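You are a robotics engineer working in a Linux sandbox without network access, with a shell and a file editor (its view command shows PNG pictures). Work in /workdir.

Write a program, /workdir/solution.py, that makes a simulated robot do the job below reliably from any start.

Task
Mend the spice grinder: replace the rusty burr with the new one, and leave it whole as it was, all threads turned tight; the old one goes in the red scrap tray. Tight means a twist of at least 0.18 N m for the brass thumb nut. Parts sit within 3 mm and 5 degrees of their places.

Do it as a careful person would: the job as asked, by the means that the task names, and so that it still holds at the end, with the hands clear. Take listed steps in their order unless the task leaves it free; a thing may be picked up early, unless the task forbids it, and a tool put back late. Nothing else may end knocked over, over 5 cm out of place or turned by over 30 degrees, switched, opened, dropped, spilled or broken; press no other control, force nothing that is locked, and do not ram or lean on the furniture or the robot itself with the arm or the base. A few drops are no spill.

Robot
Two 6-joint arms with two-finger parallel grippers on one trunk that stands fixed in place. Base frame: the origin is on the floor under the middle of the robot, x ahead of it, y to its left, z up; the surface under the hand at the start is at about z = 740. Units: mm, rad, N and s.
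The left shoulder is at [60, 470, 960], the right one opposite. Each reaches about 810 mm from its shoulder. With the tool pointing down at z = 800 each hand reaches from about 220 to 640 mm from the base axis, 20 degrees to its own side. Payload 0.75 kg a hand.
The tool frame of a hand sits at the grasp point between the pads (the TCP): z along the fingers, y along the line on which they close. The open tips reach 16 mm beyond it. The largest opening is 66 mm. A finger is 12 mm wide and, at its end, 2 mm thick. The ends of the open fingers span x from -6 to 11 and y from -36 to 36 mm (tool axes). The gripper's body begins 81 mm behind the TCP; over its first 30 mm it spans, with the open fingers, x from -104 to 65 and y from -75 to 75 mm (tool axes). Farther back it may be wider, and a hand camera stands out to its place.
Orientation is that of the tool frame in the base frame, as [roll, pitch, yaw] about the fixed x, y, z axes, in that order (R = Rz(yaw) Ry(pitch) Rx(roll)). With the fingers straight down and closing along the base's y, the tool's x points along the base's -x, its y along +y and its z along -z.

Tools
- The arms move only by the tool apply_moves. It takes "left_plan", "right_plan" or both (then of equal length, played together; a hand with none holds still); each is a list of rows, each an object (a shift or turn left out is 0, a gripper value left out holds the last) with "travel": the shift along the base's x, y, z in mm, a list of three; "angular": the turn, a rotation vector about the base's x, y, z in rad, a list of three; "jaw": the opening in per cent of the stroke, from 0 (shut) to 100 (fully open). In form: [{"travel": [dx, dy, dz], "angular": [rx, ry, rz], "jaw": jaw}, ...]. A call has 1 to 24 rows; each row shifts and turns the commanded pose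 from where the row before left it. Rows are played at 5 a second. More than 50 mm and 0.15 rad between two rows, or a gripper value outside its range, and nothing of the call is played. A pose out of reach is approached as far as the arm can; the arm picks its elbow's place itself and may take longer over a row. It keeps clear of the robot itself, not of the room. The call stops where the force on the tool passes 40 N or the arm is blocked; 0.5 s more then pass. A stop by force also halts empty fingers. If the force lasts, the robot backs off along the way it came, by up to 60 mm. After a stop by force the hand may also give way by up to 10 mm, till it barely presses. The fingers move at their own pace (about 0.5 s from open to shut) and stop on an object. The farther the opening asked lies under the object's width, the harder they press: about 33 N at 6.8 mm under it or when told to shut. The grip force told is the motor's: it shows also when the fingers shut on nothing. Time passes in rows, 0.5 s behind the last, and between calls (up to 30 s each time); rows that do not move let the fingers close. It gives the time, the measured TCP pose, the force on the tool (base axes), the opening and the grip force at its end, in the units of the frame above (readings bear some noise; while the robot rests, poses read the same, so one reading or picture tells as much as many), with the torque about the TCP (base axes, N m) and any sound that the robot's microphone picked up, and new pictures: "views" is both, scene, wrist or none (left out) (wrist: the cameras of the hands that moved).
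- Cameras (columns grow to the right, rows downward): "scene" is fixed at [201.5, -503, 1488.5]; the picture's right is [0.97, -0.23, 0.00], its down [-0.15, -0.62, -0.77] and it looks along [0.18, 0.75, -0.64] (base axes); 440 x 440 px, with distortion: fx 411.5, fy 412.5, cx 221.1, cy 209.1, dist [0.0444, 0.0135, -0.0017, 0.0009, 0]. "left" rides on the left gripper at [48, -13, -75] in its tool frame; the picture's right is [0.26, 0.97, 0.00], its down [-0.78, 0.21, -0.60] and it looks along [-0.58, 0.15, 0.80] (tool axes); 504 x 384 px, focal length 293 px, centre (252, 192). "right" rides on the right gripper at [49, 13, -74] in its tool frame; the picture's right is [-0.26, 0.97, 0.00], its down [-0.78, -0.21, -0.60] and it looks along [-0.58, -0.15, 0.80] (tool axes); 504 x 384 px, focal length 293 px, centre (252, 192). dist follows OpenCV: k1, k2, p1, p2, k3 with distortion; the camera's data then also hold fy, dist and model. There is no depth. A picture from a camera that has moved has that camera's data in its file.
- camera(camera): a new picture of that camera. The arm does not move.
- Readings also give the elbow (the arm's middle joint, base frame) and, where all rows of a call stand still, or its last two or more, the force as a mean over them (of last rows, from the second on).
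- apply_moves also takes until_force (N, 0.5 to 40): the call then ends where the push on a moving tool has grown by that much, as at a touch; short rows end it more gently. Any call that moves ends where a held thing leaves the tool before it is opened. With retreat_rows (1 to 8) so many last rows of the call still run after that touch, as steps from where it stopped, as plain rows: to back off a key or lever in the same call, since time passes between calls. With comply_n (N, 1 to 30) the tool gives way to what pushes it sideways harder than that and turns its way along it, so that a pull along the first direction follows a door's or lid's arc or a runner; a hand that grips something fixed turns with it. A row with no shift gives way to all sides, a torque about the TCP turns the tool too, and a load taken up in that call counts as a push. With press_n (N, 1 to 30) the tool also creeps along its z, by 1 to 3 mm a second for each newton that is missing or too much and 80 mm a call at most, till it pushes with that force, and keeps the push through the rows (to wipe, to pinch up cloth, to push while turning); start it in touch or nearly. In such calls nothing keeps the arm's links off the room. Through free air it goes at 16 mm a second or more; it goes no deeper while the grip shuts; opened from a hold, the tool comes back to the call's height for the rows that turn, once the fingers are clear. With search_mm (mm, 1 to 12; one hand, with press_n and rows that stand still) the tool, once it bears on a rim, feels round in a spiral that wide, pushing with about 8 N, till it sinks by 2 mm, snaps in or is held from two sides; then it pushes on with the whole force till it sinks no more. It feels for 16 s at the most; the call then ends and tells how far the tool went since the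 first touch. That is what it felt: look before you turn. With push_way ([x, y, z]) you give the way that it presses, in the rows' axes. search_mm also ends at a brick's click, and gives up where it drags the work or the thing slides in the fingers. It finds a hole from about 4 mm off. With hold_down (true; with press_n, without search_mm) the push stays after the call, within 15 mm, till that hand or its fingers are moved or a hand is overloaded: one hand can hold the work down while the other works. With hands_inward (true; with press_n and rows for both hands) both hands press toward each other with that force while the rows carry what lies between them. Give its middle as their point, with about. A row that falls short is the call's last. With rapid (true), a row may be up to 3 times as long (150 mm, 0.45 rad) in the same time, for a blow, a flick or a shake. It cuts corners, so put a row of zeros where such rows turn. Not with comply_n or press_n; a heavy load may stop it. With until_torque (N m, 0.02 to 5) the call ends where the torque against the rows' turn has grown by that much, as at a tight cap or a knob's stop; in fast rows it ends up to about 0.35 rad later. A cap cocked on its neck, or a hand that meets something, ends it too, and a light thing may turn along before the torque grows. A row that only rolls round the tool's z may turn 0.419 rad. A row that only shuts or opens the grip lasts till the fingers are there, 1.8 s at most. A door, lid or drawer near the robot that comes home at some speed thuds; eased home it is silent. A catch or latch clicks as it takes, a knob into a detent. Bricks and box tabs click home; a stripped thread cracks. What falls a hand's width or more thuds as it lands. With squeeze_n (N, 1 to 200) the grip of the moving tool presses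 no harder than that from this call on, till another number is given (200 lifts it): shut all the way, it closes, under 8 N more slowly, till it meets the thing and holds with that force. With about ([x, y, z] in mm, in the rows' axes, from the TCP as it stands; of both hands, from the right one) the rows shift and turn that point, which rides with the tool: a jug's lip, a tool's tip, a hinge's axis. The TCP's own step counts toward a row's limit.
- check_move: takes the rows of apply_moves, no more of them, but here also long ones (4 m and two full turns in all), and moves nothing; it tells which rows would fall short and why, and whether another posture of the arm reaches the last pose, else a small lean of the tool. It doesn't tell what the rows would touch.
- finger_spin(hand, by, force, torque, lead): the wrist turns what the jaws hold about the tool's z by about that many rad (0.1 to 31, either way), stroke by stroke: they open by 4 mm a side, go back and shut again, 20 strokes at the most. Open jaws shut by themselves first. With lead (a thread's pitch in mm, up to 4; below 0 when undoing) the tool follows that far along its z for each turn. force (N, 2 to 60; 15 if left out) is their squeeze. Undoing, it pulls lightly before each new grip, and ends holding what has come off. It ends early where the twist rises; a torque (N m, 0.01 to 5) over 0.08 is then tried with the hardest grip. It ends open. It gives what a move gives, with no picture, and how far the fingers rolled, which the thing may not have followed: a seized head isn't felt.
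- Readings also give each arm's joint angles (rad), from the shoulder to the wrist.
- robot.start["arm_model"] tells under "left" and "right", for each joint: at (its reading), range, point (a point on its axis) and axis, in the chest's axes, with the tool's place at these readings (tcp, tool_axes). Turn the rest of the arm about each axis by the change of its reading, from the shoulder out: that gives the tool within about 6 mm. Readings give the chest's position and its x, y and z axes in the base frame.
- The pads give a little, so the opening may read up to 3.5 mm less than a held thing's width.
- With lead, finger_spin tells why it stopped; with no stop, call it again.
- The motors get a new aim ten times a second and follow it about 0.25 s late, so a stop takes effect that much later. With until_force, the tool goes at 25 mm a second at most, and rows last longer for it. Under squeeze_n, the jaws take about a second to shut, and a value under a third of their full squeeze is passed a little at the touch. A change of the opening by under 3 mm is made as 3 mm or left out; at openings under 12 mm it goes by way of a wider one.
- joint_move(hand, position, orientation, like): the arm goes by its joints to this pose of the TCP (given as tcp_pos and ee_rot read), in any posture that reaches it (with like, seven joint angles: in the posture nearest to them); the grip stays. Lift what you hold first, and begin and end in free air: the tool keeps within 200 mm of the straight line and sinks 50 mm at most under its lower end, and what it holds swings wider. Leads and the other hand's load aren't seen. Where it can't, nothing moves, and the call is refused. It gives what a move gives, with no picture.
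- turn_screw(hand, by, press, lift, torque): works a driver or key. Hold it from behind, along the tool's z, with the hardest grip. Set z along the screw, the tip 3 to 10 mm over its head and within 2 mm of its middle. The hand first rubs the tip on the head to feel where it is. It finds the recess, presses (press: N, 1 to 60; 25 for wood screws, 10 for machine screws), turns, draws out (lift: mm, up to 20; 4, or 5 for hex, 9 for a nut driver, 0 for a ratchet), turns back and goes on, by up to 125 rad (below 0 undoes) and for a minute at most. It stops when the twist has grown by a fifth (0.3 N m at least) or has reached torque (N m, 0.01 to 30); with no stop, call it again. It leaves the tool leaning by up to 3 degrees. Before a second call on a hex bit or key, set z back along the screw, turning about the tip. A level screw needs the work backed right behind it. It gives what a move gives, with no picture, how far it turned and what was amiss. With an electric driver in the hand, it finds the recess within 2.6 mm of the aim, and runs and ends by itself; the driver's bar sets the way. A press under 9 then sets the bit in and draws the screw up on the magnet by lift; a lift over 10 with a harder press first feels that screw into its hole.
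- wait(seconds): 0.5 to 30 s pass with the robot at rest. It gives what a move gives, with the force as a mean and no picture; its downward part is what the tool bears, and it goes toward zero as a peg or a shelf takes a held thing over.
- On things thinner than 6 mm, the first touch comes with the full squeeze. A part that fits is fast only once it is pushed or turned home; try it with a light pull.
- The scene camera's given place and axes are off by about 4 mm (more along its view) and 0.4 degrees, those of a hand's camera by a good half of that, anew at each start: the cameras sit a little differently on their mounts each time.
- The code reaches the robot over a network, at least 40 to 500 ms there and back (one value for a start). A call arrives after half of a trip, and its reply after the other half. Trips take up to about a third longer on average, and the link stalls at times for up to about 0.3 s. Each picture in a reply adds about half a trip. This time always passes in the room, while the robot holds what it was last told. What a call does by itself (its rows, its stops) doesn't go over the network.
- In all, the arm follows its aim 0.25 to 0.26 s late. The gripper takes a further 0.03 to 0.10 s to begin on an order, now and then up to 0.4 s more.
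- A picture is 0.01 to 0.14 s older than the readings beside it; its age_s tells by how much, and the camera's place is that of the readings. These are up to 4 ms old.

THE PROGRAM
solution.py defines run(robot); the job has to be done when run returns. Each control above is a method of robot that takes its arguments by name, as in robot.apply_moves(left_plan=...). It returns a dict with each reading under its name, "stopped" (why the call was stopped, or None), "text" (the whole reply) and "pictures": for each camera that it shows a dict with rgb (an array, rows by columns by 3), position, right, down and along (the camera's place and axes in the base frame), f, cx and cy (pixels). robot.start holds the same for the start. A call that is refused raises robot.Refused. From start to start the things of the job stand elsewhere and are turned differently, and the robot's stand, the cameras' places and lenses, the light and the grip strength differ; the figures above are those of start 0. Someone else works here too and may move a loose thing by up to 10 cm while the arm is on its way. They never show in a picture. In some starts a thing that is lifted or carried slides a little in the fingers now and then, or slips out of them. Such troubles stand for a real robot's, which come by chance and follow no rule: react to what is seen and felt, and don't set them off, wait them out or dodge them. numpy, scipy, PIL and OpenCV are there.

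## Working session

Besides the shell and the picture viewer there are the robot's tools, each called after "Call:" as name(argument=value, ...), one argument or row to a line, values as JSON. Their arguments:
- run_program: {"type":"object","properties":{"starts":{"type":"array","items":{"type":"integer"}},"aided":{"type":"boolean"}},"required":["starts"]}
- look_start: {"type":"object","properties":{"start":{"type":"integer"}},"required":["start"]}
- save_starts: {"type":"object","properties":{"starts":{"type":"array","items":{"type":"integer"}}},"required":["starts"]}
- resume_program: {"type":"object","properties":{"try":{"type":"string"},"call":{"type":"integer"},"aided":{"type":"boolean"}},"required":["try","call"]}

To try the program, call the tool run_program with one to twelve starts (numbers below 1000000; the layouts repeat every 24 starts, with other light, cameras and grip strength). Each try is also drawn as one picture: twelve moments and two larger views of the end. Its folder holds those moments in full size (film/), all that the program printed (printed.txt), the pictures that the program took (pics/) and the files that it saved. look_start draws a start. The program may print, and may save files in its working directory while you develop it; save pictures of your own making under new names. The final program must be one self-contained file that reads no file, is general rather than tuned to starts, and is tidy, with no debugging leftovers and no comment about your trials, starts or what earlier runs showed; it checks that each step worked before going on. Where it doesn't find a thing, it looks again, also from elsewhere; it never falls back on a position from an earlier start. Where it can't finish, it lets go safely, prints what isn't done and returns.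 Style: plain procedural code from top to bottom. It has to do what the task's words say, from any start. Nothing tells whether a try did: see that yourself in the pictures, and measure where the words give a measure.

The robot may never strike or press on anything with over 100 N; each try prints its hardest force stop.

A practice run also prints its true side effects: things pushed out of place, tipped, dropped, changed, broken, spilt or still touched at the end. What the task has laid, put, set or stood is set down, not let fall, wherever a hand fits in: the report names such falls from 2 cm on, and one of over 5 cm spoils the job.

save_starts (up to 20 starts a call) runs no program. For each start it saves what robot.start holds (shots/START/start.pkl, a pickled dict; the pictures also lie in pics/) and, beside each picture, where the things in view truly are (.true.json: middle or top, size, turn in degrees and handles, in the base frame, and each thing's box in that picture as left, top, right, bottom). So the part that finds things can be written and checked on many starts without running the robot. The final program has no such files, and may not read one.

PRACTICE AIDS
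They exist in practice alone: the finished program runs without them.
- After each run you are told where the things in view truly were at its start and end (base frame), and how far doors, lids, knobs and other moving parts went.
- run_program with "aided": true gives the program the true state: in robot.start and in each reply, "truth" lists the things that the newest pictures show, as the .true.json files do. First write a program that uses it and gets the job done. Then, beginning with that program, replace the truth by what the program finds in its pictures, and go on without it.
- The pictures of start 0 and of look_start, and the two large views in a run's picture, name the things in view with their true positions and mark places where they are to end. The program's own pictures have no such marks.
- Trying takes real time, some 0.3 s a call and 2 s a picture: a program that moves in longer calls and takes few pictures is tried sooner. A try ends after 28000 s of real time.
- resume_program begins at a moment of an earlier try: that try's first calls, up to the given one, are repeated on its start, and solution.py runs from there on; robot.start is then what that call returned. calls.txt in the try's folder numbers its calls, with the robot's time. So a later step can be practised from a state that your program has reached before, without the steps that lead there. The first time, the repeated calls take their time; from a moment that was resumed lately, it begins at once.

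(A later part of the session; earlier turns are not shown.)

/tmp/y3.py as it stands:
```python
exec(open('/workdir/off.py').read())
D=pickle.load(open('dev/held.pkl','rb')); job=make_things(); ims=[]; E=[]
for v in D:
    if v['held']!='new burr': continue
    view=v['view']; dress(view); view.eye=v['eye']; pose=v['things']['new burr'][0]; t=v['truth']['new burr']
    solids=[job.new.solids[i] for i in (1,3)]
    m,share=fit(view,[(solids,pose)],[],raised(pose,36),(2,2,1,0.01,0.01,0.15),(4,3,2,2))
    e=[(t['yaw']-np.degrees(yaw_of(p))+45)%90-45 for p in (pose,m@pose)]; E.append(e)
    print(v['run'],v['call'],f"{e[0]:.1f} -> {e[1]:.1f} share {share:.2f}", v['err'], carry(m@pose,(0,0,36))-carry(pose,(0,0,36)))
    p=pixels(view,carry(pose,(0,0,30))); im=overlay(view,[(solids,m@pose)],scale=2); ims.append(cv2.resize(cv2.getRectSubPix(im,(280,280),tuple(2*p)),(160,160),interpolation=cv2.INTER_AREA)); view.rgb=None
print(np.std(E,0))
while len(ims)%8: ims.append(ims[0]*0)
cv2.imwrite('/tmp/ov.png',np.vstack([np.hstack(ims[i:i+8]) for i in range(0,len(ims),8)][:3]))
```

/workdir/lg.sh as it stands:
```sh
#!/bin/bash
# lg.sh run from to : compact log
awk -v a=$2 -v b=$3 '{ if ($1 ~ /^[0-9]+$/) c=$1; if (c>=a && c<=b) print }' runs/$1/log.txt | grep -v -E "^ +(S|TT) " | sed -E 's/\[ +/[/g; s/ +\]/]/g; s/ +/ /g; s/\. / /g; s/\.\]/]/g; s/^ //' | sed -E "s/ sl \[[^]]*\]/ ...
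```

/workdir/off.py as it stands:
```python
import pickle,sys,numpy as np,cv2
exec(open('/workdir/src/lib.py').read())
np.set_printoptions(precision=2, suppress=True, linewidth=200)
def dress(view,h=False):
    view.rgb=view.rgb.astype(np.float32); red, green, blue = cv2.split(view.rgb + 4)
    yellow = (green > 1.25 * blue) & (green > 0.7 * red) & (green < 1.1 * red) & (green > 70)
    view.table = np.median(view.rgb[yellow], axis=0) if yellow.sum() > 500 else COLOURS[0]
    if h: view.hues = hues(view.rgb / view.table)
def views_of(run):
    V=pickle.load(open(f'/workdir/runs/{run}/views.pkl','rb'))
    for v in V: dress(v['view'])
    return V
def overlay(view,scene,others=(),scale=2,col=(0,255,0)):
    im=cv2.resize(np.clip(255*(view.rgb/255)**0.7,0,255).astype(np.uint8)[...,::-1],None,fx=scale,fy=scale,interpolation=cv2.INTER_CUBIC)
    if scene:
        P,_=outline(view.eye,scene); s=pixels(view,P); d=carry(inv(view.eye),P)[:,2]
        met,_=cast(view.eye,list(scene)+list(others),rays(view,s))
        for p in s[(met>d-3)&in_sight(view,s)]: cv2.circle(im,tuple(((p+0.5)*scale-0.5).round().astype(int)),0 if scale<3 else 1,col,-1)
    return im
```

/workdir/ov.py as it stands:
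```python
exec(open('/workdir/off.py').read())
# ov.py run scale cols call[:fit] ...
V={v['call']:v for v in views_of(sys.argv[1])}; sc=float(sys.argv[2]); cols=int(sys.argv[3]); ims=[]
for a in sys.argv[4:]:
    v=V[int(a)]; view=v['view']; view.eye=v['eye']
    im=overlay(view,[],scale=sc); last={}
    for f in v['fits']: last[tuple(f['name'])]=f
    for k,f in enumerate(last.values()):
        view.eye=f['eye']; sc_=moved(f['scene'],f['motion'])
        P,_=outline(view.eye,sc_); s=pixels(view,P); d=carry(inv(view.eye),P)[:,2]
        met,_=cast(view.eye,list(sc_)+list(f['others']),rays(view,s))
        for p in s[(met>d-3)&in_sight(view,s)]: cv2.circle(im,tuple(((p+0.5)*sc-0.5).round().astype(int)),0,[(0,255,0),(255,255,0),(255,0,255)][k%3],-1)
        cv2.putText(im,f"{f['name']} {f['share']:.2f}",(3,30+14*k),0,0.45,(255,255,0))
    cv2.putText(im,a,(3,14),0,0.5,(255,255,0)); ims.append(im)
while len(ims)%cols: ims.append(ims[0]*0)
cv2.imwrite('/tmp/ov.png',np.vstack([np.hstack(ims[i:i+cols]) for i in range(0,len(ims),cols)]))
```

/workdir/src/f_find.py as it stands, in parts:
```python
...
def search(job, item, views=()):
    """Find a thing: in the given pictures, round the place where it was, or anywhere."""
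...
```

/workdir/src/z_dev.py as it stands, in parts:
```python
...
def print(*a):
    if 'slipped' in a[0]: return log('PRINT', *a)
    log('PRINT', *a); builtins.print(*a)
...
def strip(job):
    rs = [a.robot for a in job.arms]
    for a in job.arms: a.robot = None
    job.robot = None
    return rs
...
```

View /tmp/ov.png

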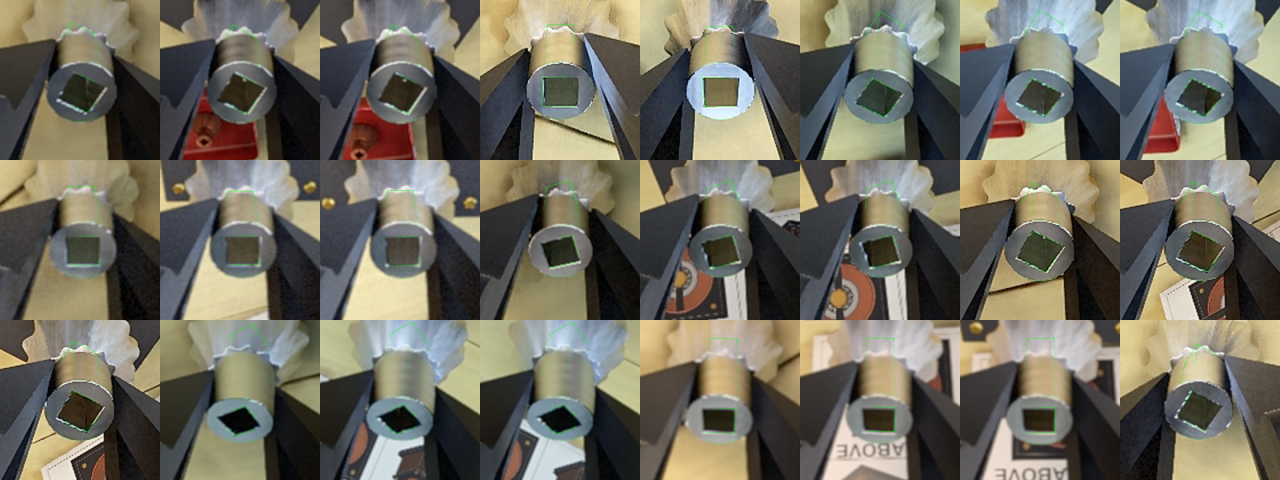

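```bash
cd /workdir; for s in 'solids=[job.new.solids[1],pillar("black",4.5,35.9,36.05)]' 'solids=job.new.solids' 'solids=[job.new.solids[1],pillar("black",4.3,35.9,36.05)]'; do sed "s/solids=\[job.new.solids\[i\] for i in (1,3)\]/$s/; s/job.new.solids\[1\]/job.new.solids[1]/" /tmp/y3.py > /tmp/y4.py; python3 /tmp/y4.py | awk '{printf "%s>%s ", $3,$5} END {print ""; print $0}'; done
```

```text
0.7>-2.3 0.7>-0.4 0.4>-1.5 -0.2>-0.8 -0.9>-2.7 -0.8>0.5 -0.2>-1.7 -0.4>0.0 -0.3>2.8 0.2>2.7 0.1>2.0 0.3>1.2 0.6>0.9 -0.2>0.4 -0.4>-0.6 -0.6>-3.0 -0.2>-2.6 0.6>-1.4 4.6>0.8 5.0>0.6 -0.3>1.7 -0.2>2.1 -0.0>1.3 -1.0>0.6 -0.3>2.2 0.1>-0.3 -0.3>0.9 -3.3>-0.4 -3.3>-1.1 -3.0>1.0 0.5>-3.3 -0.1>-2.0 0.4>-3.8 0.5>-0.2 0.9>-2.3 1.0>-2.3 3.5>-0.0 3.2>-1.0 -5.5>1.7 -6.0>1.0 -1.4>-0.5 -1.5>-1.6 -1.0>-0.8 -1.0>-0.7 0.6>1.1 0.6>1.5 1.1>-2.9 1.3>-2.1 0.3>2.4 0.7>3.1 -0.2>-2.4 0.1>-1.2 > 
[1.89 1.76]
0.7>-2.1 0.7>-0.3 0.4>-2.3 -0.2>-0.6 -0.9>-2.0 -0.8>0.9 -0.2>-1.5 -0.4>-0.4 -0.3>2.3 0.2>1.6 0.1>1.7 0.3>0.7 0.6>0.7 -0.2>0.1 -0.4>-0.6 -0.6>-2.7 -0.2>-2.0 0.6>-1.4 4.6>0.7 5.0>0.4 -0.3>1.3 -0.2>1.9 -0.0>0.6 -1.0>0.4 -0.3>1.8 0.1>0.0 -0.3>-1.1 -3.3>-0.0 -3.3>-0.9 -3.0>1.2 0.5>-3.7 -0.1>-2.0 0.4>-3.6 0.5>-0.8 0.9>-2.1 1.0>-2.9 3.5>0.1 3.2>-1.0 -5.5>1.3 -6.0>0.6 -1.4>-1.3 -1.5>-1.8 -1.0>-1.1 -1.0>-0.6 0.6>0.7 0.6>1.2 1.1>-2.2 1.3>-1.4 0.3>1.6 0.7>2.1 -0.2>-2.7 0.1>-1.3 > 
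[1.89 1.55]
0.7>0.2 0.7>0.4 0.4>-1.0 -0.2>-0.4 -0.9>-1.5 -0.8>-2.2 -0.2>-2.7 -0.4>-1.8 -0.3>0.0 0.2>0.6 0.1>0.6 0.3>-1.2 0.6>-1.8 -0.2>-2.9 -0.4>-1.0 -0.6>-3.5 -0.2>-1.6 0.6>-1.5 4.6>0.8 5.0>0.5 -0.3>1.5 -0.2>1.2 -0.0>0.8 -1.0>-0.8 -0.3>-0.1 0.1>0.7 -0.3>-0.1 -3.3>-1.0 -3.3>-0.8 -3.0>0.5 0.5>0.1 -0.1>1.8 0.4>0.2 0.5>-0.4 0.9>-2.0 1.0>-1.5 3.5>1.2 3.2>1.4 -5.5>-0.4 -6.0>-0.1 -1.4>0.3 -1.5>-0.2 -1.0>-2.0 -1.0>-2.0 0.6>1.3 0.6>1.7 1.1>-1.2 1.3>1.1 0.3>0.0 0.7>0.8 -0.2>-1.8 0.1>-1.1 > 
[1.89 1.27]
```

```bash
cd /workdir; grep -E "^ +T " runs/02[1345]_*/log.txt | sed -E 's/\[ +/[/g; s/ +\]/]/g; s/ +/ /g' | python3 -c "
import sys,re
last=None
for l in sys.stdin:
    m=re.search(r'tool \[(.*?)\] yaw (\S+) tilt (\S+) vs (\S+)',l); v=[float(x) for x in m[1].split()]
    if max(abs(v[0]),abs(v[1]))>3 or abs(v[2])>4 or abs(float(m[3])-float(m[4]))>3: print(l.strip()[5:170])
" | head -60
```

```text
021_start0/log.txt: T grinder crank [-1.3 -1.2 -3.3] tool [-1.8 -0.1 3.3] yaw 1.2 tilt 7 vs 0.2
021_start0/log.txt: T grinder crank [3.4 -0.7 -3.7] tool [-3.4 -0.4 3.8] yaw 1.1 tilt 6 vs 1.0
021_start0/log.txt: T copper hopper [2.8 -0.5 -5.7] tool [-2.6 -1.2 5.7] yaw 0.2 tilt 1 vs 0.7
021_start0/log.txt: T rusty burr [4.4 0.5 0.3] tool [-3.8 0.1 2.3] yaw -2.5 tilt 1 vs 0.3
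021_start0/log.txt: T rusty burr [2.6 3.9 1.6] tool [-4.7 1.1 1.2] yaw -2.4 tilt 0 vs 0.9
021_start0/log.txt: T rusty burr [2.6 3.6 1.2] tool [-4.2 0.9 1.5] yaw -1.9 tilt 1 vs 0.1
021_start1/log.txt: T grinder crank [1.2 -2.2 -3.2] tool [-2. 0.3 3.5] yaw 0.5 tilt 6 vs 0.1
021_start1/log.txt: T grinder crank [1.2 0.7 -3.5] tool [-0.5 0.9 3.6] yaw 0.4 tilt 5 vs 0.7
021_start1/log.txt: T rusty burr [1.9 2.5 -2.6] tool [-3.1 -0. 2.5] yaw -90.0 tilt 0 vs 0.7
021_start10/log.txt: T grinder crank [-0.8 -2.9 -3.8] tool [-3. 0.4 3.8] yaw 0.5 tilt 7 vs 0.1
021_start10/log.txt: T grinder crank [3.6 1.7 -4.6] tool [-3.8 1. 4.6] yaw 0.7 tilt 6 vs 0.7
021_start10/log.txt: T rusty burr [1.6 4.5 -4.] tool [-4.7 1.1 3.9] yaw 0.1 tilt 0 vs 0.7
021_start10/log.txt: T rusty burr [2.4 3.5 0.4] tool [-4.2 0.8 -0.3] yaw 0.5 tilt 2 vs 1.0
021_start10/log.txt: T rusty burr [2.7 2.9 0.4] tool [-3.9 0.3 -0.3] yaw 0.2 tilt 1 vs 0.5
021_start11/log.txt: T grinder crank [-0.1 -3.7 -4.1] tool [-3.7 -0. 4.1] yaw 1.1 tilt 6 vs 0.3
021_start11/log.txt: T grinder crank [2.5 1. -4.2] tool [-2.6 0.2 4.3] yaw 1.3 tilt 6 vs 0.9
021_start2/log.txt: T grinder crank [0.6 -1.8 -3.5] tool [-1.8 -0.4 3.5] yaw 0.4 tilt 6 vs 0.1
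021_start2/log.txt: T grinder crank [3.7 0.1 -4.] tool [-3.6 -0.3 4.] yaw 0.3 tilt 5 vs 1.0
021_start2/log.txt: T rusty burr [0.7 5. -3.6] tool [-4.6 2.3 3.6] yaw -89.9 tilt 1 vs 0.6
021_start2/log.txt: T rusty burr [0.6 4.5 2.] tool [-3.7 2.7 -1.9] yaw -90.6 tilt 2 vs 0.4
021_start2/log.txt: T rusty burr [0.5 3.8 1.9] tool [-3.1 2.3 -1.9] yaw -90.4 tilt 2 vs 0.3
021_start2/log.txt: T grinder crank [5.3 -0.6 -1.3] tool [-5.2 -1.3 1.4] yaw -0.3 tilt 0 vs 0.4
021_start2/log.txt: T brass thumb nut [3.5 0.4 0.4] tool [-3.5 -0.7 -0.3] yaw -105.5 tilt 0 vs 0.2
021_start3/log.txt: T grinder crank [-1.2 -2.5 -3.8] tool [2.8 -0.3 3.8] yaw -0.0 tilt 6 vs 0.2
021_start3/log.txt: T grinder crank [-5.7 -0.2 -5.9] tool [5.6 1.5 5.8] yaw 0.3 tilt 11 vs 1.0
021_start3/log.txt: T rusty burr [4.8 3.5 -1.7] tool [-4.6 -1.2 4.] yaw 1.2 tilt 0 vs 0.3
021_start3/log.txt: T rusty burr [5. 6.4 -1.6] tool [-6.6 1.1 5.] yaw 1.0 tilt 1 vs 0.6
021_start3/log.txt: T rusty burr [5.1 6.1 -2.4] tool [-6.1 0.7 5.6] yaw 0.4 tilt 0 vs 0.2
021_start3/log.txt: T copper hopper [-4.2 2.2 0.4] tool [4. 2.5 -0.4] yaw 1.4 tilt 0 vs 0.3
021_start3/log.txt: T grinder crank [2.8 6.3 4.] tool [-4.7 5.1 -3.9] yaw -3.9 tilt 0 vs 0.1
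021_start3/log.txt: T grinder crank [1.5 7.1 3.] tool [-7. 2.6 -2.6] yaw -3.1 tilt 2 vs 0.9
021_start3/log.txt: T grinder crank [2.3 6.9 1.7] tool [-7.1 1.8 -1.4] yaw -3.0 tilt 1 vs 0.2
021_start3/log.txt: T grinder crank [1.5 7.5 2.1] tool [-7.2 2.7 -1.8] yaw -3.3 tilt 1 vs 0.2
021_start3/log.txt: T grinder crank [2.1 6.7 1.4] tool [-6.8 1.9 -1.2] yaw -3.2 tilt 1 vs 0.3
021_start3/log.txt: T grinder crank [2.8 6.2 2.9] tool [-6.8 1.1 -2.7] yaw -2.0 tilt 1 vs 1.3
021_start3/log.txt: T grinder crank [2.6 6.7 2.8] tool [-7.1 1.4 -2.6] yaw -1.9 tilt 3 vs 2.8
021_start3/log.txt: T grinder crank [2.8 6.1 2.6] tool [-6.7 0.9 -2.5] yaw -1.6 tilt 3 vs 3.3
021_start4/log.txt: T grinder crank [0.7 -3.6 -3.4] tool [-3.3 1.5 3.4] yaw 1.4 tilt 7 vs 0.1
021_start4/log.txt: T grinder crank [0.7 1. -5.4] tool [-0.6 1. 5.4] yaw 0.9 tilt 7 vs 1.2
021_start5/log.txt: T grinder crank [0.4 -3.3 -4.] tool [-3.2 0.6 4.] yaw 1.1 tilt 6 vs 0.1
021_start5/log.txt: T grinder crank [0.6 1. -4.1] tool [-0.8 0.8 4.1] yaw 0.9 tilt 5 vs 1.1
021_start5/log.txt: T brass thumb nut [1.1 0.2 0.4] tool [-0.8 0.7 -0.4] yaw -85.3 tilt 4 vs 0.9
021_start6/log.txt: T grinder crank [1.4 -0.8 -3.6] tool [-1.5 0.5 3.6] yaw 0.9 tilt 6 vs 0.2
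021_start6/log.txt: T grinder crank [0. 1.4 -2.7] tool [-0.3 1.4 2.7] yaw 1.2 tilt 6 vs 0.4
021_start6/log.txt: T rusty burr [5.8 5.6 1.9] tool [-7.5 -1.9 2.9] yaw 5.1 tilt 2 vs 0.0
021_start6/log.txt: T rusty burr [6.9 4. 3.2] tool [-8.3 -0. 1.9] yaw 5.2 tilt 3 vs 0.6
021_start6/log.txt: T rusty burr [7.1 3.7 3.5] tool [-8.6 -0.5 1.6] yaw 5.6 tilt 2 vs 0.2
021_start6/log.txt: T new burr [-4.3 1.4 0.1] tool [4.3 0. -1.4] yaw 87.1 tilt 1 vs 0.3
021_start7/log.txt: T brass thumb nut [-3.8 0.5 -0.9] tool [3.7 -0.7 0.8] yaw -82.8 tilt 1 vs 0.7
021_start7/log.txt: T grinder crank [1.9 -1.4 -3.2] tool [-2.1 1. 3.2] yaw 2.0 tilt 6 vs 0.1
021_start7/log.txt: T grinder crank [-2.9 2.7 -3.8] tool [2.6 3. 3.8] yaw 1.9 tilt 6 vs 0.6
021_start7/log.txt: T copper hopper [1.3 -2.8 0.5] tool [-3.1 -0.3 -0.4] yaw 1.3 tilt 1 vs 1.1
021_start7/log.txt: T rusty burr [5.5 1.1 -3.1] tool [-3.4 -4.5 3.1] yaw 0.7 tilt 0 vs 0.6
021_start7/log.txt: T rusty burr [6.2 4.1 0.1] tool [-6.9 -2.8 0.] yaw 1.2 tilt 1 vs 0.7
021_start7/log.txt: T rusty burr [6.2 3.6 0.5] tool [-6.4 -3.3 -0.4] yaw 1.2 tilt 1 vs 0.4
021_start7/log.txt: T grinder crank [-4.4 0.9 -0.2] tool [4.3 1.4 0.2] yaw 1.3 tilt 0 vs 0.2
021_start8/log.txt: T grinder crank [-27.8 -54.9 -3.1] tool [42.5 -44.5 3.1] yaw -89.7 tilt 5 vs 0.2
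021_start8/log.txt: T grinder crank [-34.3 -50.3 -5.] tool [42.6 -43.5 4.6] yaw -89.9 tilt 4 vs 1.4
021_start9/log.txt: T grinder crank [-0.5 -2.2 -3.8] tool [-2.2 -0.7 3.8] yaw 0.1 tilt 6 vs 0.1
021_start9/log.txt: T grinder crank [3.3 2. -3.6] tool [-3.7 0.8 3.7] yaw -0.4 tilt 5 vs 1.0
```

```bash
cd /workdir; for r in 31 34; do c=$(grep -B1 "did not get round" runs/025_start$r/log.txt | head -1 | awk '{print ($1=="fit")?$2:$1}'); ./lg.sh 025_start$r $((c-42)) $((c+2)) 120 | grep -v "stops so far"; echo; done
```

```text
324 558.7 l check_seat/mount [426.2 150.2 977.4] q5 -0.13 w 37.7 F [0.7 0.4 -0.4] M [-2 0 3] 
== done new burr: call 324 t 558.7 real 578 cpu 49
325 559.7 l set_jaw/reach_for [426.3 149.5 980.7] q5 -0.13 w 45.9 F [0.8 -0.6 -0.9] M [2 2 0] 
327 566.9 l travel/reach_for [365.8 748.4 871.2] q5 -0.01 w 45.9 F [0.5 0.6 0.9] M [-1 -1 1] 
328 567.7 l reset_aim/reach_for [365 747.9 868.4] q5 -0.01 w 45.9 F [-0.5 -0.4 0.8] M [0 0 1] 
329 568.5 l steady_look/reach_for [364.9 747.8 868.3] q5 -0.01 w 45.9 F [0.7 0.7 1.2] M [0 -3 1] 
fit 330 ['hopper'] share 0.52 moved [-0.4 0.2 1.1] [0.1 -0 -0.2]
331 569.9 l reach_for/take [368 746.2 835.9] q5 -0.01 w 45.9 F [0.9 0.2 0] M [-5 1 4] 
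332 571.2 l nudge/settle [369 745.5 835] q5 -0.01 w 45.9 F [-0.9 -0.7 -0.1] M [1 -2 3] 
333 572.4 l nudge/settle [370 745.7 836] q5 -0.01 w 45.9 F [-2.1 0.2 -0.8] M [4 1 -4] 
334 573.6 l nudge/settle [371.7 745.1 836.8] q5 -0.01 w 45.9 F [-0.9 0.3 -1.1] M [2 -4 1] 
335 575.5 l reach_for/take [374.2 747.2 819.2] q5 -0.01 w 45.9 F [0.2 -0.3 0.8] M [-5 1 -2] 
336 576.2 l steady_look/reach_for [374.1 747.2 819.1] q5 -0.01 w 45.9 F [0.5 -0.1 0.7] M [-5 5 -1] 
fit 337 ['hopper'] share 0.57 moved [-0.1 0.2 1] [0.2 -0.1 0.1]
338 577.7 l nudge/settle [371.4 746.3 815] q5 -0.01 w 45.9 F [1.4 -0.1 -0.2] M [-4 2 1] 
339 578.9 l set_jaw/close_on [370.8 746.4 814.3] q5 -0.01 w 20.0 F [-0.3 0.7 3.1] M [-10 -9 0] 
340 580.2 l take/deliver [367.5 743.2 836.3] q5 -0.01 w 20.0 F [-0.2 -1.4 -4.2] M [2 0 2] 
342 587.6 l travel/slide_on [426 148.4 1042.6] q5 1.17 w 20.0 F [-2.2 3.2 -4.8] M [-1 -2 -5] rel [1.6 -1.9 229.7] [0.2 -
343 588.4 l steady_look/slide_on [426.2 148.2 1042.8] q5 1.17 w 20.0 F [-1.6 2 -3.9] M [-2 -4 -3] rel [1.9 -1.8 229.9] [
T copper hopper [-0.3 0.6 -0.5] tool [-0 0.6 0.5] yaw 1.3 tilt 1 vs 0.5
fit 344 ['grinder'] share 0.70 moved [0 0.4 0.1] [-0 0 -0]
345 589.8 l settle/slide_on [426.7 148.4 1024.7] q5 1.16 w 20.0 F [1.8 -1.5 -1.6] M [1 0 1] rel [2.4 -1.5 211.2] [0.1 -0
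346 591.0 l nudge/settle [427.3 151.1 1022.8] q5 1.16 w 20.0 F [1.4 -1.9 -1] M [0 3 -2] rel [-0.4 0.2 209.4] [0.1 0.2 -0
347 591.8 l steady_look/slide_on [427.5 151.4 1022.7] q5 1.16 w 20.0 F [1.4 -1.9 -1.4] M [4 3 -3] rel [-0.5 0.5 209.3] [
T copper hopper [-0.3 1.3 -0.4] tool [-0.3 1.3 0.4] yaw 0.6 tilt 0 vs 0.2
fit 348 ['grinder'] share 0.69 moved [0.1 -0.3 -0] [0 0.1 0.3]
349 594.3 l settle/slide_on [428.1 153.7 961.2] q5 1.16 w 20.0 F [-0.2 -0.9 -1.8] M [4 3 -4] rel [-2.3 2.3 147.9] [0.1 -
350 595.5 l nudge/settle [427.3 154.4 959] q5 1.17 w 20.0 F [-1 0.8 -2.6] M [1 -1 1] rel [-3.8 1.6 145.7] [-0.1 0.2 0.3]
351 596.7 l nudge/settle [427.4 153.7 959.2] q5 1.17 w 20.0 F [-2.4 2.8 -3.1] M [1 0 0] rel [-3.6 1.1 145.9] [-0.3 0.6 0
352 597.9 l nudge/settle [426.4 150.6 959] q5 1.18 w 20.0 F [-2.1 1.8 -3.1] M [0 1 1] rel [-0.9 -0.8 145.7] [0.1 0.3 0]
353 599.1 l nudge/settle [427 148.7 959] q5 1.18 w 20.0 F [0.3 0.6 -2.4] M [-2 1 0] rel [1.7 -1.1 145.7] [0.1 -0.2 0.1]
354 600.3 l nudge/settle [426.4 149.5 959.1] q5 1.18 w 20.0 F [-0.4 -0.9 -3.4] M [0 -6 -1] rel [0.3 -1.4 145.8] [-0 0.1 
355 601.5 l nudge/settle [426.4 149.5 959.4] q5 1.18 w 20.0 F [-0.2 0.4 -4.3] M [2 -5 0] rel [0.3 -1.4 146.1] [-0 0.1 0]
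STOP 356 stopped in row 18 (left hand): the force on the tool changed by as much as was asked; the commanded pose now li
356 606.1 l lower/slide_on [427.3 150.2 913.8] q5 1.17 w 20.0 F [-0.8 0.3 -1.2] M [-9 -10 6] rel [0.7 0.1 100.5] [0.2 -0
357 607.3 l set_jaw/let_go [426.2 151.5 914.1] q5 1.16 w 40.0 F [-1.6 0.8 -1] M [-3 -1 2] 
358 608.7 l check_seat/mount [427.5 150.9 953.2] q5 1.16 w 40.0 F [0.1 0.2 -1.3] M [1 -3 -3] 
359 609.6 l steady_look/check_seat [427.4 150.9 953.7] q5 1.16 w 40.0 F [-0.4 -1.2 -1.8] M [2 0 -3] 
fit 360 ['grinder'] share 0.51 moved [0.4 -0.3 0.1] [0.1 0.1 -0.2]
fit 360 ['hopper'] share 0.74 moved [-0.2 0.1 -5.6] [0 0.1 -0.2]
fit 360 ['hopper'] share 0.75 moved [-0.2 0.1 0.3] [0.1 0.1 -0.2]
fit 360 ['hopper'] share 0.33 moved [0.2 -0.2 -6.9] [-0.7 0.4 0.2]
fit 360 ['hopper'] share 0.28 moved [0.2 0.8 -3.4] [-0.3 0.5 0.3]
361 611.4 l check_seat/mount [426.5 151.8 976.6] q5 1.16 w 40.0 F [0.1 -0.3 -0.5] M [-1 -6 1] 
== done hopper: call 361 t 611.4 real 627 cpu 51
362 612.6 l set_jaw/reach_for [426.8 152.2 978.1] q5 1.16 w 48.1 F [-0.4 0.3 -1.5] M [-2 -1 0] 
363 617.9 l travel/reach_for [481 508.3 817] q5 0.02 w 48.1 F [-0.2 -0.5 1] M [-2 5 -1] 
364 618.8 l reset_aim/reach_for [479.7 508.6 814.3] q5 0.02 w 48.1 F [0.2 0.3 -0.4] M [2 1 0] 
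365 619.5 l steady_look/reach_for [479.6 508.7 814.2] q5 0.02 w 48.1 F [-0.2 1.1 1.2] M [-1 0 -2] 
fit 366 ['crank'] share 0.04 moved [3.6 0.6 0.3] [0 -0 0.5]
fit 366 ['crank'] share 0.20 moved [-9.2 -1.9 0.3] [-0.2 -0 -0.9]
PRINT the fingers did not get round the crank; trying again
367 622.5 l back_off/deliver [475.9 507.5 916] q5 0.01 w 48.1 F [0.3 0.2 -0.9] M [-2 -3 4] 
== lost crank: call 367 t 622.5 real 635 cpu 52
LOST at [48.1 355.6 -0.1]
368 624.4 l travel/look_at [470.9 504 1022.1] q5 0.00 w 48.1 F [3 -0.5 0.1] M [3 -2 1] 

297 529.5 l check_seat/mount [417.6 193.1 919.4] q5 -0.04 w 37.9 F [-0.6 -0.2 -1.6] M [-4 1 0] 
298 530.3 l steady_look/check_seat [417.3 192.9 920.2] q5 -0.04 w 37.9 F [0.4 -0.3 -1.3] M [-3 -3 3] 
fit 299 ['grinder'] share 0.57 moved [-0.7 -0.1 0.2] [0.1 -0 0]
fit 299 ['new burr'] share 0.57 moved [-0.8 -0.3 -4.2] [-0.1 0.2 -0.1]
fit 299 ['new burr'] share 0.48 moved [-0.4 -0.3 0.6] [-0.1 0.2 0.1]
fit 299 ['new burr'] share 0.22 moved [-0.8 -1.5 -0.2] [0.9 0.1 27.6]
fit 299 ['new burr'] share 0.56 moved [-1.3 -0.4 -8.3] [-0.3 0.3 -0]
300 532.4 l check_seat/mount [417.5 191.8 975.8] q5 -0.04 w 37.9 F [-0.4 -0.2 -1] M [1 -3 0] 
== done new burr: call 300 t 532.4 real 536 cpu 45
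301 533.5 l set_jaw/reach_for [417.8 191.7 978.6] q5 -0.04 w 45.8 F [-0.7 0.2 -1.3] M [-1 1 3] 
303 540.0 l travel/reach_for [371.8 640.3 874.4] q5 -0.07 w 45.8 F [1.1 0.3 1.4] M [-2 4 0] 
304 540.8 l reset_aim/reach_for [371.4 640.2 872.7] q5 -0.07 w 45.8 F [0.5 -0.3 0.6] M [0 -6 4] 
305 541.7 l steady_look/reach_for [371.3 640.1 872.6] q5 -0.07 w 45.8 F [-0.5 0.7 0.3] M [1 -1 0] 
fit 306 ['hopper'] share 0.57 moved [0.3 0.3 0.9] [0.1 0 -0.1]
307 543.2 l reach_for/take [367.3 640.6 836.4] q5 -0.07 w 45.8 F [-0.5 0.1 0.6] M [0 -2 3] 
308 544.4 l nudge/settle [366.1 640.5 835.4] q5 -0.08 w 45.8 F [-0.9 0.2 -0.5] M [2 4 -2] 
309 545.5 l settle/reach_for [369.6 642.7 838.1] q5 -0.07 w 45.8 F [0.3 0.4 -0.3] M [1 1 -4] 
310 547.3 l reach_for/take [370 643.8 817.4] q5 -0.07 w 45.8 F [0.4 0.8 1.3] M [3 2 -2] 
311 548.1 l steady_look/reach_for [370 643.6 817.2] q5 -0.07 w 45.8 F [1 -0.4 1.8] M [0 2 -1] 
fit 312 ['hopper'] share 0.57 moved [-0.3 -0.3 0.7] [0.2 -0.1 -0.1]
313 549.6 l nudge/settle [369 642.5 814.8] q5 -0.07 w 45.8 F [0.9 0.4 1.5] M [-1 0 3] 
314 550.8 l set_jaw/close_on [369.2 642.2 814.3] q5 -0.07 w 19.9 F [1 1.4 4.8] M [15 17 2] 
315 552.0 l take/deliver [364.8 639.8 837.1] q5 -0.07 w 19.9 F [-0.4 -0.5 -4.2] M [1 -2 -2] 
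316 557.7 l travel/slide_on [415.5 191.5 1043.3] q5 0.23 w 19.9 F [-3.1 1.4 -3] M [-2 2 3] rel [2.4 -2.6 229.5] [0.2 -0.
317 558.5 l steady_look/slide_on [415.9 191.2 1043.4] q5 0.23 w 19.9 F [-2 1.7 -4.7] M [-5 2 3] rel [2.5 -2.1 229.6] [0.
T copper hopper [-0.1 -0.3 -0.9] tool [-0 -0.3 0.9] yaw -0.0 tilt 1 vs 0.3
fit 318 ['grinder'] share 0.64 moved [0.5 -0.2 0.2] [0.1 -0.1 0.1]
319 559.9 l settle/slide_on [420.2 191.3 1027.7] q5 0.21 w 19.9 F [-0.5 -0.1 -0.7] M [2 1 -1] rel [0.5 1.8 214] [0.4 -0.
320 561.2 l nudge/settle [420.2 192.8 1022.4] q5 0.22 w 19.9 F [0.6 -1.4 -2.5] M [-3 -1 0] rel [-0.7 0.9 208.7] [0.1 -0.
321 562.4 l nudge/settle [419.4 193.2 1022.2] q5 0.22 w 19.9 F [-0.3 -0.3 -2.6] M [-5 -2 -3] rel [-0.8 -0.4 208.5] [-0.3
322 563.7 l nudge/settle [418 194.5 1022.2] q5 0.23 w 19.9 F [-1.1 1.2 -3.6] M [1 4 -7] rel [-1.8 -2.8 208.5] [-0.7 0 0.
323 564.9 l nudge/settle [418.4 194.5 1022.9] q5 0.23 w 19.9 F [-1.1 1.1 -4.5] M [-1 1 -3] rel [-1.9 -2.3 209.1] [-0.6 -
324 566.1 l nudge/settle [420.5 192.6 1024.1] q5 0.23 w 19.9 F [-2.5 2.2 -3.6] M [-2 -2 0] rel [-0.8 1.4 210.4] [0.2 -0.
325 567.3 l nudge/settle [419.7 191.9 1024.1] q5 0.23 w 19.9 F [-1.1 0.7 -3.2] M [2 2 0] rel [0.2 0.9 210.4] [0.2 -0.1 0
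326 568.1 l steady_look/slide_on [419.7 191.9 1024.2] q5 0.23 w 19.9 F [0 0.9 -3.5] M [-2 3 1] rel [0.2 0.9 210.5] [0.2 
T copper hopper [0.7 -0.1 -0.7] tool [-0.7 0.2 0.7] yaw -0.2 tilt 1 vs 0.2
fit 327 ['grinder'] share 0.59 moved [-0.1 -0.4 0.2] [0.2 -0 0.1]
328 570.6 l settle/slide_on [419.3 192.3 962.6] q5 0.23 w 19.9 F [0.6 0.2 -0.6] M [2 4 -3] rel [-0.1 -0.2 148.9] [-0 -0.
STOP 329 stopped in row 18 (left hand): the force on the tool changed by as much as was asked; the commanded pose now li
329 575.0 l lower/slide_on [417.9 192.2 914.2] q5 0.23 w 19.9 F [1.4 1.1 -2.1] M [-7 -8 -1] rel [1.1 -1.2 100.5] [0.1 -0
330 576.2 l set_jaw/let_go [416.8 193.5 914.3] q5 0.23 w 40.1 F [-0.2 0.5 -0.7] M [-2 1 -4] 
331 577.6 l check_seat/mount [416.2 192.6 954.1] q5 0.23 w 40.1 F [0 0 -1.2] M [-4 -3 -1] 
332 578.4 l steady_look/check_seat [416.2 192.6 954.5] q5 0.23 w 40.1 F [-0.1 -0.1 -1.8] M [-1 -1 1] 
fit 333 ['grinder'] share 0.60 moved [-1.2 -0.4 0.7] [0 -0 -0.2]
fit 333 ['hopper'] share 0.53 moved [-0.1 0.5 -2.7] [-0 0.1 0.3]
fit 333 ['hopper'] share 0.56 moved [-0.1 0.6 2.9] [0.1 0.1 0.3]
fit 333 ['hopper'] share 0.24 moved [-0 0.6 -7.4] [-0.7 0.3 -0.2]
fit 333 ['hopper'] share 0.37 moved [0.1 0.4 -3.8] [-0.2 0.3 0.6]
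334 580.4 l check_seat/mount [416.3 192.5 975.7] q5 0.23 w 40.1 F [-0.4 0 -1.7] M [-3 -2 -4] 
== done hopper: call 334 t 580.4 real 584 cpu 48
335 581.4 l set_jaw/reach_for [416.5 192.5 977.6] q5 0.23 w 48.0 F [0.8 -0.2 -1.2] M [-2 1 -1] 
336 585.1 l travel/reach_for [474.6 552.9 821.4] q5 -0.07 w 48.0 F [-0.2 0.6 0.5] M [0 0 3] 
337 585.9 l reset_aim/reach_for [473.1 552.8 818.6] q5 -0.07 w 48.0 F [0 0.7 1] M [-1 1 -2] 
338 586.7 l steady_look/reach_for [473 552.8 818.4] q5 -0.07 w 48.0 F [0.1 -0.1 0.7] M [-2 2 -1] 
fit 339 ['crank'] share 0.00 moved [0 0 0] [0 0 0]
fit 339 ['crank'] share 0.29 moved [-7.1 -2.5 -0.7] [-0 0.1 4.1]
PRINT the fingers did not get round the crank; trying again
340 589.5 l back_off/deliver [469.5 552.2 919.1] q5 -0.07 w 48.0 F [-0.5 -0.5 -2] M [1 -3 -1] 
== lost crank: call 340 t 589.5 real 590 cpu 49
LOST at [56.4 358.9 -0.7]
341 590.8 l travel/look_at [467.8 552.1 1020.8] q5 -0.07 w 48.0 F [-0.9 0 -0.8] M [0 2 0] 
```

```bash
cd /workdir; python3 ov.py 025_start31 1 3 366 369 372; cp /tmp/ov.png /tmp/ov1.png; python3 ov.py 025_start34 1 3 339 343 346; python3 -c "
import cv2,numpy as np; cv2.imwrite('/tmp/ov.png',np.vstack([cv2.imread('/tmp/ov1.png'),cv2.imread('/tmp/ov.png')]))"; for r in 31 34; do grep -E "==|S crank|TT grinder crank" runs/025_start$r/log.txt | cut -c1-100 | sed -n 7,30p; done
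```

```text
== done crank: call 202 t 360.9 real 411 cpu 40
      S crank table [474.1 505.5 740. ] yaw 5.3 tilt 0.0
       TT grinder crank [504.0, 520.0, 761.0] 7.0 0 [740.0, 782.0]
== done hopper: call 227 t 405.2 real 451 cpu 42
      S crank table [474.1 505.5 740. ] yaw 5.3 tilt 0.0
       TT grinder crank [504.0, 520.0, 761.0] 7.0 0 [740.0, 782.0]
== done rusty burr: call 277 t 487.9 real 517 cpu 45
      S crank table [474.1 505.5 740. ] yaw 5.3 tilt 0.0
       TT grinder crank [504.0, 520.0, 761.0] 7.0 0 [740.0, 782.0]
== done new burr: call 324 t 558.7 real 578 cpu 49
      S crank table [474.1 505.5 740. ] yaw 5.3 tilt 0.0
       TT grinder crank [504.0, 520.0, 761.0] 7.0 0 [740.0, 782.0]
== done hopper: call 361 t 611.4 real 627 cpu 51
      S crank table [474.1 505.5 740. ] yaw 5.3 tilt 0.0
       TT grinder crank [504.0, 520.0, 761.0] 7.0 0 [740.0, 782.0]
== lost crank: call 367 t 622.5 real 635 cpu 52
      S crank lost [474.1 505.5 740. ] yaw 5.3 tilt 0.0
       TT grinder crank [425.0, 499.0, 761.0] 7.0 0 [740.0, 782.0]
== found crank: call 380 t 649.5 real 657 cpu 58
      S crank table [395.5 486.  740. ] yaw 5.9 tilt 0.0
       TT grinder crank [425.0, 499.0, 761.0] 7.0 0 [740.0, 782.0]
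== done crank: call 418 t 696.2 real 699 cpu 61
      S crank grinder [426.1 150.  912.3] yaw -63.5 tilt 0.0
       TT grinder crank [439.0, 118.0, 930.0] -61.0 7 [903.0, 957.0]
== done crank: call 194 t 354.6 real 388 cpu 38
      S crank table [473.1 551.9 740. ] yaw 11.6 tilt 0.0
       TT grinder crank [517.0, 562.0, 761.0] 12.0 0 [740.0, 782.0]
== done hopper: call 215 t 391.7 real 426 cpu 39
      S crank table [473.1 551.9 740. ] yaw 11.6 tilt 0.0
       TT grinder crank [517.0, 562.0, 761.0] 12.0 0 [740.0, 782.0]
== done rusty burr: call 258 t 468.4 real 485 cpu 43
      S crank table [473.1 551.9 740. ] yaw 11.6 tilt 0.0
       TT grinder crank [517.0, 562.0, 761.0] 12.0 0 [740.0, 782.0]
== done new burr: call 300 t 532.4 real 536 cpu 45
      S crank table [473.1 551.9 740. ] yaw 11.6 tilt 0.0
       TT grinder crank [517.0, 562.0, 761.0] 12.0 0 [740.0, 782.0]
== done hopper: call 334 t 580.4 real 584 cpu 48
      S crank table [473.1 551.9 740. ] yaw 11.6 tilt 0.0
       TT grinder crank [517.0, 562.0, 761.0] 12.0 0 [740.0, 782.0]
== lost crank: call 340 t 589.5 real 590 cpu 49
      S crank lost [473.1 551.9 740. ] yaw 11.6 tilt 0.0
       TT grinder crank [578.0, 616.0, 761.0] 20.0 0 [740.0, 782.0]
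== found crank: call 353 t 613.3 real 611 cpu 53
      S crank table [537.2 600.8 740. ] yaw 19.8 tilt 0.0
       TT grinder crank [578.0, 616.0, 761.0] 20.0 0 [740.0, 782.0]
== done crank: call 388 t 658.8 real 650 cpu 56
      S crank grinder [416.8 193.5 912.5] yaw -110.8 tilt 0.0
       TT grinder crank [401.0, 149.0, 931.0] -111.0 10 [900.0, 961.0]Traceback (most recent call last):
  File "/workdir/ov.py", line 5, in <module>
    v=V[int(a)]; view=v['view']; view.eye=v['eye']
      ~^^^^^^^^
KeyError: 369
Traceback (most recent call last):
  File "<string>", line 2, in <module>
    import cv2,numpy as np; cv2.imwrite('/tmp/ov.png',np.vstack([cv2.imread('/tmp/ov1.png'),cv2.imread('/tmp/ov.png')]))
                                                      ~~~~~~~~~^^^^^^^^^^^^^^^^^^^^^^^^^^^^^^^^^^^^^^^^^^^^^^^^^^^^^^^^
ValueError: all the input array dimensions except for the concatenation axis must match exactly, but along dimension 1, the array at index 0 has size 1280 and the array at index 1 has size 1512
```

View /tmp/ov.png

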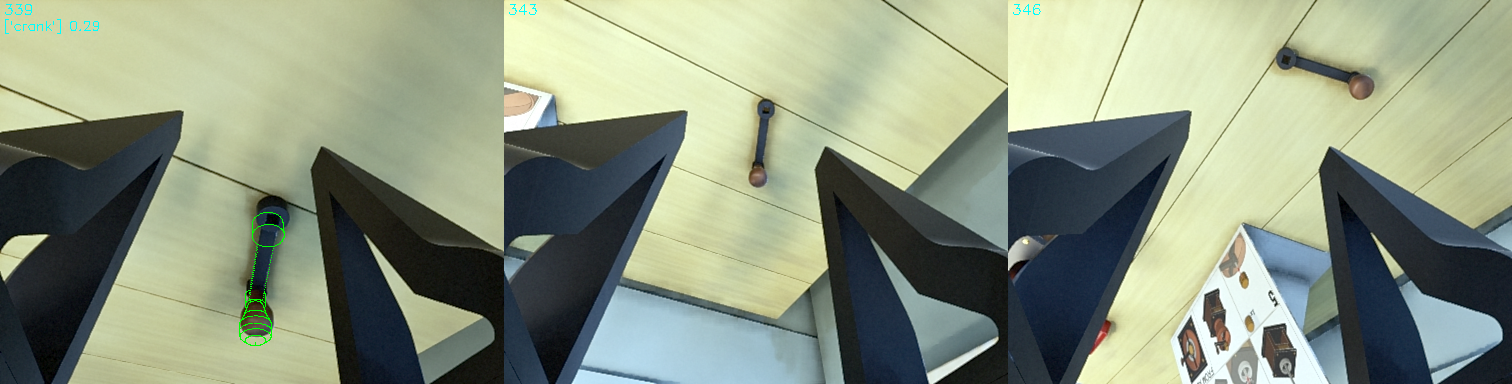

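```bash
cd /workdir; for d in runs/01[6-9]_* runs/02[0-5]_*; do [ -f $d/log.txt ] && awk -v d=$d '/^ *[0-9]+ +[0-9.]+ [lr] /{last=$1" "$2" "$3" "$4} /slipped/{print d, prev, "|", last, $0} /^==/{prev=$2" "$3" "$4}' $d/log.txt; done | cut -c1-170; grep -h -i -E "slid|slip|moved by|someone" runs/025_*/printed.txt | head
```

```text
runs/021_start3 done crank: call | 521 791.3 l take/deliver PRINT the thumb nut slipped out of the fingers; trying again
runs/021_start3 found thumb nut: | 552 832.5 l take/deliver PRINT the thumb nut slipped out of the fingers; trying again
runs/023_start12 bearings: call 69 | 158 282.9 l draw_off/take PRINT the thumb nut slipped out of the fingers; trying again
runs/023_start12 done thumb nut: | 263 421.4 l draw_off/take PRINT the crank slipped out of the fingers; trying again
runs/023_start12 done crank: call | 370 580.8 l draw_off/take PRINT the hopper slipped out of the fingers; trying again
runs/023_start13 bearings: call 69 | 172 346.6 l draw_off/take PRINT the thumb nut slipped out of the fingers; trying again
runs/023_start13 done thumb nut: | 237 463.0 l draw_off/take PRINT the crank slipped out of the fingers; trying again
runs/023_start14 bearings: call 63 | 140 253.8 l draw_off/take PRINT the thumb nut slipped out of the fingers; trying again
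runs/023_start14 found thumb nut: | 166 287.4 l set_jaw/close_on PRINT the thumb nut slipped out of the fingers; trying again
runs/023_start14 found thumb nut: | 194 322.7 l unscrew/take PRINT the thumb nut slipped out of the fingers; trying again
runs/023_start14 found thumb nut: | 218 354.2 l set_jaw/close_on PRINT the thumb nut slipped out of the fingers; trying again
runs/023_start14 found thumb nut: | 243 388.2 l draw_off/take PRINT the thumb nut slipped out of the fingers; trying again
runs/023_start14 done thumb nut: | 275 444.1 l draw_off/take PRINT the crank slipped out of the fingers; trying again
runs/023_start14 done crank: call | 307 502.0 l draw_off/take PRINT the hopper slipped out of the fingers; trying again
runs/023_start14 done hopper: call | 412 640.1 l draw_off/take PRINT the rusty burr slipped out of the fingers; trying again
runs/023_start15 bearings: call 69 | 169 289.0 l draw_off/take PRINT the thumb nut slipped out of the fingers; trying again
runs/023_start15 done thumb nut: | 285 464.7 l draw_off/take PRINT the crank slipped out of the fingers; trying again
runs/023_start15 done crank: call | 316 525.3 l draw_off/take PRINT the hopper slipped out of the fingers; trying again
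runs/023_start15 done hopper: call | 428 673.3 l draw_off/take PRINT the rusty burr slipped out of the fingers; trying again
runs/023_start15 done rusty burr: | 515 830.3 l take/deliver PRINT the new burr slipped out of the fingers; trying again
runs/023_start16 bearings: call 69 | 165 304.5 l draw_off/take PRINT the thumb nut slipped out of the fingers; trying again
runs/023_start16 done thumb nut: | 288 522.4 l draw_off/take PRINT the crank slipped out of the fingers; trying again
runs/023_start16 done crank: call | 456 825.1 l draw_off/take PRINT the hopper slipped out of the fingers; trying again
runs/023_start16 done hopper: call | 582 1002.9 l draw_off/take PRINT the rusty burr slipped out of the fingers; trying again
runs/023_start17 bearings: call 64 | 149 263.6 l draw_off/take PRINT the thumb nut slipped out of the fingers; trying again
runs/023_start17 found thumb nut: | 174 295.1 l set_jaw/close_on PRINT the thumb nut slipped out of the fingers; trying again
runs/023_start17 done thumb nut: | 237 384.6 l draw_off/take PRINT the crank slipped out of the fingers; trying again
runs/023_start17 done crank: call | 303 497.1 l draw_off/take PRINT the hopper slipped out of the fingers; trying again
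runs/023_start17 done hopper: call | 333 545.9 l draw_off/take PRINT the rusty burr slipped out of the fingers; trying again
runs/023_start18 bearings: call 69 | 170 310.1 l draw_off/take PRINT the thumb nut slipped out of the fingers; trying again
runs/023_start18 done thumb nut: | 269 470.7 l draw_off/take PRINT the crank slipped out of the fingers; trying again
runs/023_start18 done crank: call | 299 532.2 l draw_off/take PRINT the hopper slipped out of the fingers; trying again
runs/023_start18 done hopper: call | 404 678.7 l draw_off/take PRINT the rusty burr slipped out of the fingers; trying again
runs/023_start19 bearings: call 63 | 153 290.7 l draw_off/take PRINT the thumb nut slipped out of the fingers; trying again
runs/023_start19 done thumb nut: | 279 500.8 l draw_off/take PRINT the crank slipped out of the fingers; trying again
runs/023_start19 done crank: call | 360 639.1 l draw_off/take PRINT the hopper slipped out of the fingers; trying again
runs/023_start19 done hopper: call | 474 800.8 l draw_off/take PRINT the rusty burr slipped out of the fingers; trying again
runs/023_start20 bearings: call 69 | 161 339.2 l draw_off/take PRINT the thumb nut slipped out of the fingers; trying again
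runs/023_start20 done thumb nut: | 261 524.8 l draw_off/take PRINT the crank slipped out of the fingers; trying again
runs/023_start20 done crank: call | 296 608.4 l draw_off/take PRINT the hopper slipped out of the fingers; trying again
runs/023_start20 done hopper: call | 417 828.3 l draw_off/take PRINT the rusty burr slipped out of the fingers; trying again
runs/023_start21 bearings: call 69 | 156 283.4 l draw_off/take PRINT the thumb nut slipped out of the fingers; trying again
runs/023_start21 done thumb nut: | 284 488.1 l draw_off/take PRINT the crank slipped out of the fingers; trying again
runs/023_start21 done crank: call | 392 659.8 l draw_off/take PRINT the hopper slipped out of the fingers; trying again
runs/023_start21 done hopper: call | 506 812.9 l draw_off/take PRINT the rusty burr slipped out of the fingers; trying again
runs/023_start21 done rusty burr: | 1487 2747.6 l take/deliver PRINT the new burr slipped out of the fingers; trying again
runs/023_start22 bearings: call 69 | 161 279.6 l draw_off/take PRINT the thumb nut slipped out of the fingers; trying again
runs/023_start22 done thumb nut: | 223 381.1 l draw_off/take PRINT the crank slipped out of the fingers; trying again
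runs/023_start22 done crank: call | 257 444.2 l draw_off/take PRINT the hopper slipped out of the fingers; trying again
runs/023_start22 done hopper: call | 330 545.2 l draw_off/take PRINT the rusty burr slipped out of the fingers; trying again
runs/023_start23 bearings: call 63 | 154 283.2 l draw_off/take PRINT the thumb nut slipped out of the fingers; trying again
runs/023_start23 done thumb nut: | 220 396.3 l draw_off/take PRINT the crank slipped out of the fingers; trying again
runs/023_start23 done crank: call | 250 457.5 l draw_off/take PRINT the hopper slipped out of the fingers; trying again
runs/023_start23 done hopper: call | 387 646.8 l draw_off/take PRINT the rusty burr slipped out of the fingers; trying again
runs/025_start24 done crank: call | 454 726.5 l take/deliver PRINT the thumb nut slipped out of the fingers; trying again
runs/025_start25 done rusty burr: | 309 578.5 r take/deliver PRINT the new burr slipped out of the fingers; trying again
runs/025_start26 done rusty burr: | 288 558.4 l set_jaw/close_on PRINT the new burr slipped out of the fingers; trying again
runs/025_start26 done crank: call | 425 772.8 l take/deliver PRINT the thumb nut slipped out of the fingers; trying again
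runs/025_start30 done rusty burr: | 296 530.7 r take/deliver PRINT the new burr slipped out of the fingers; trying again
```

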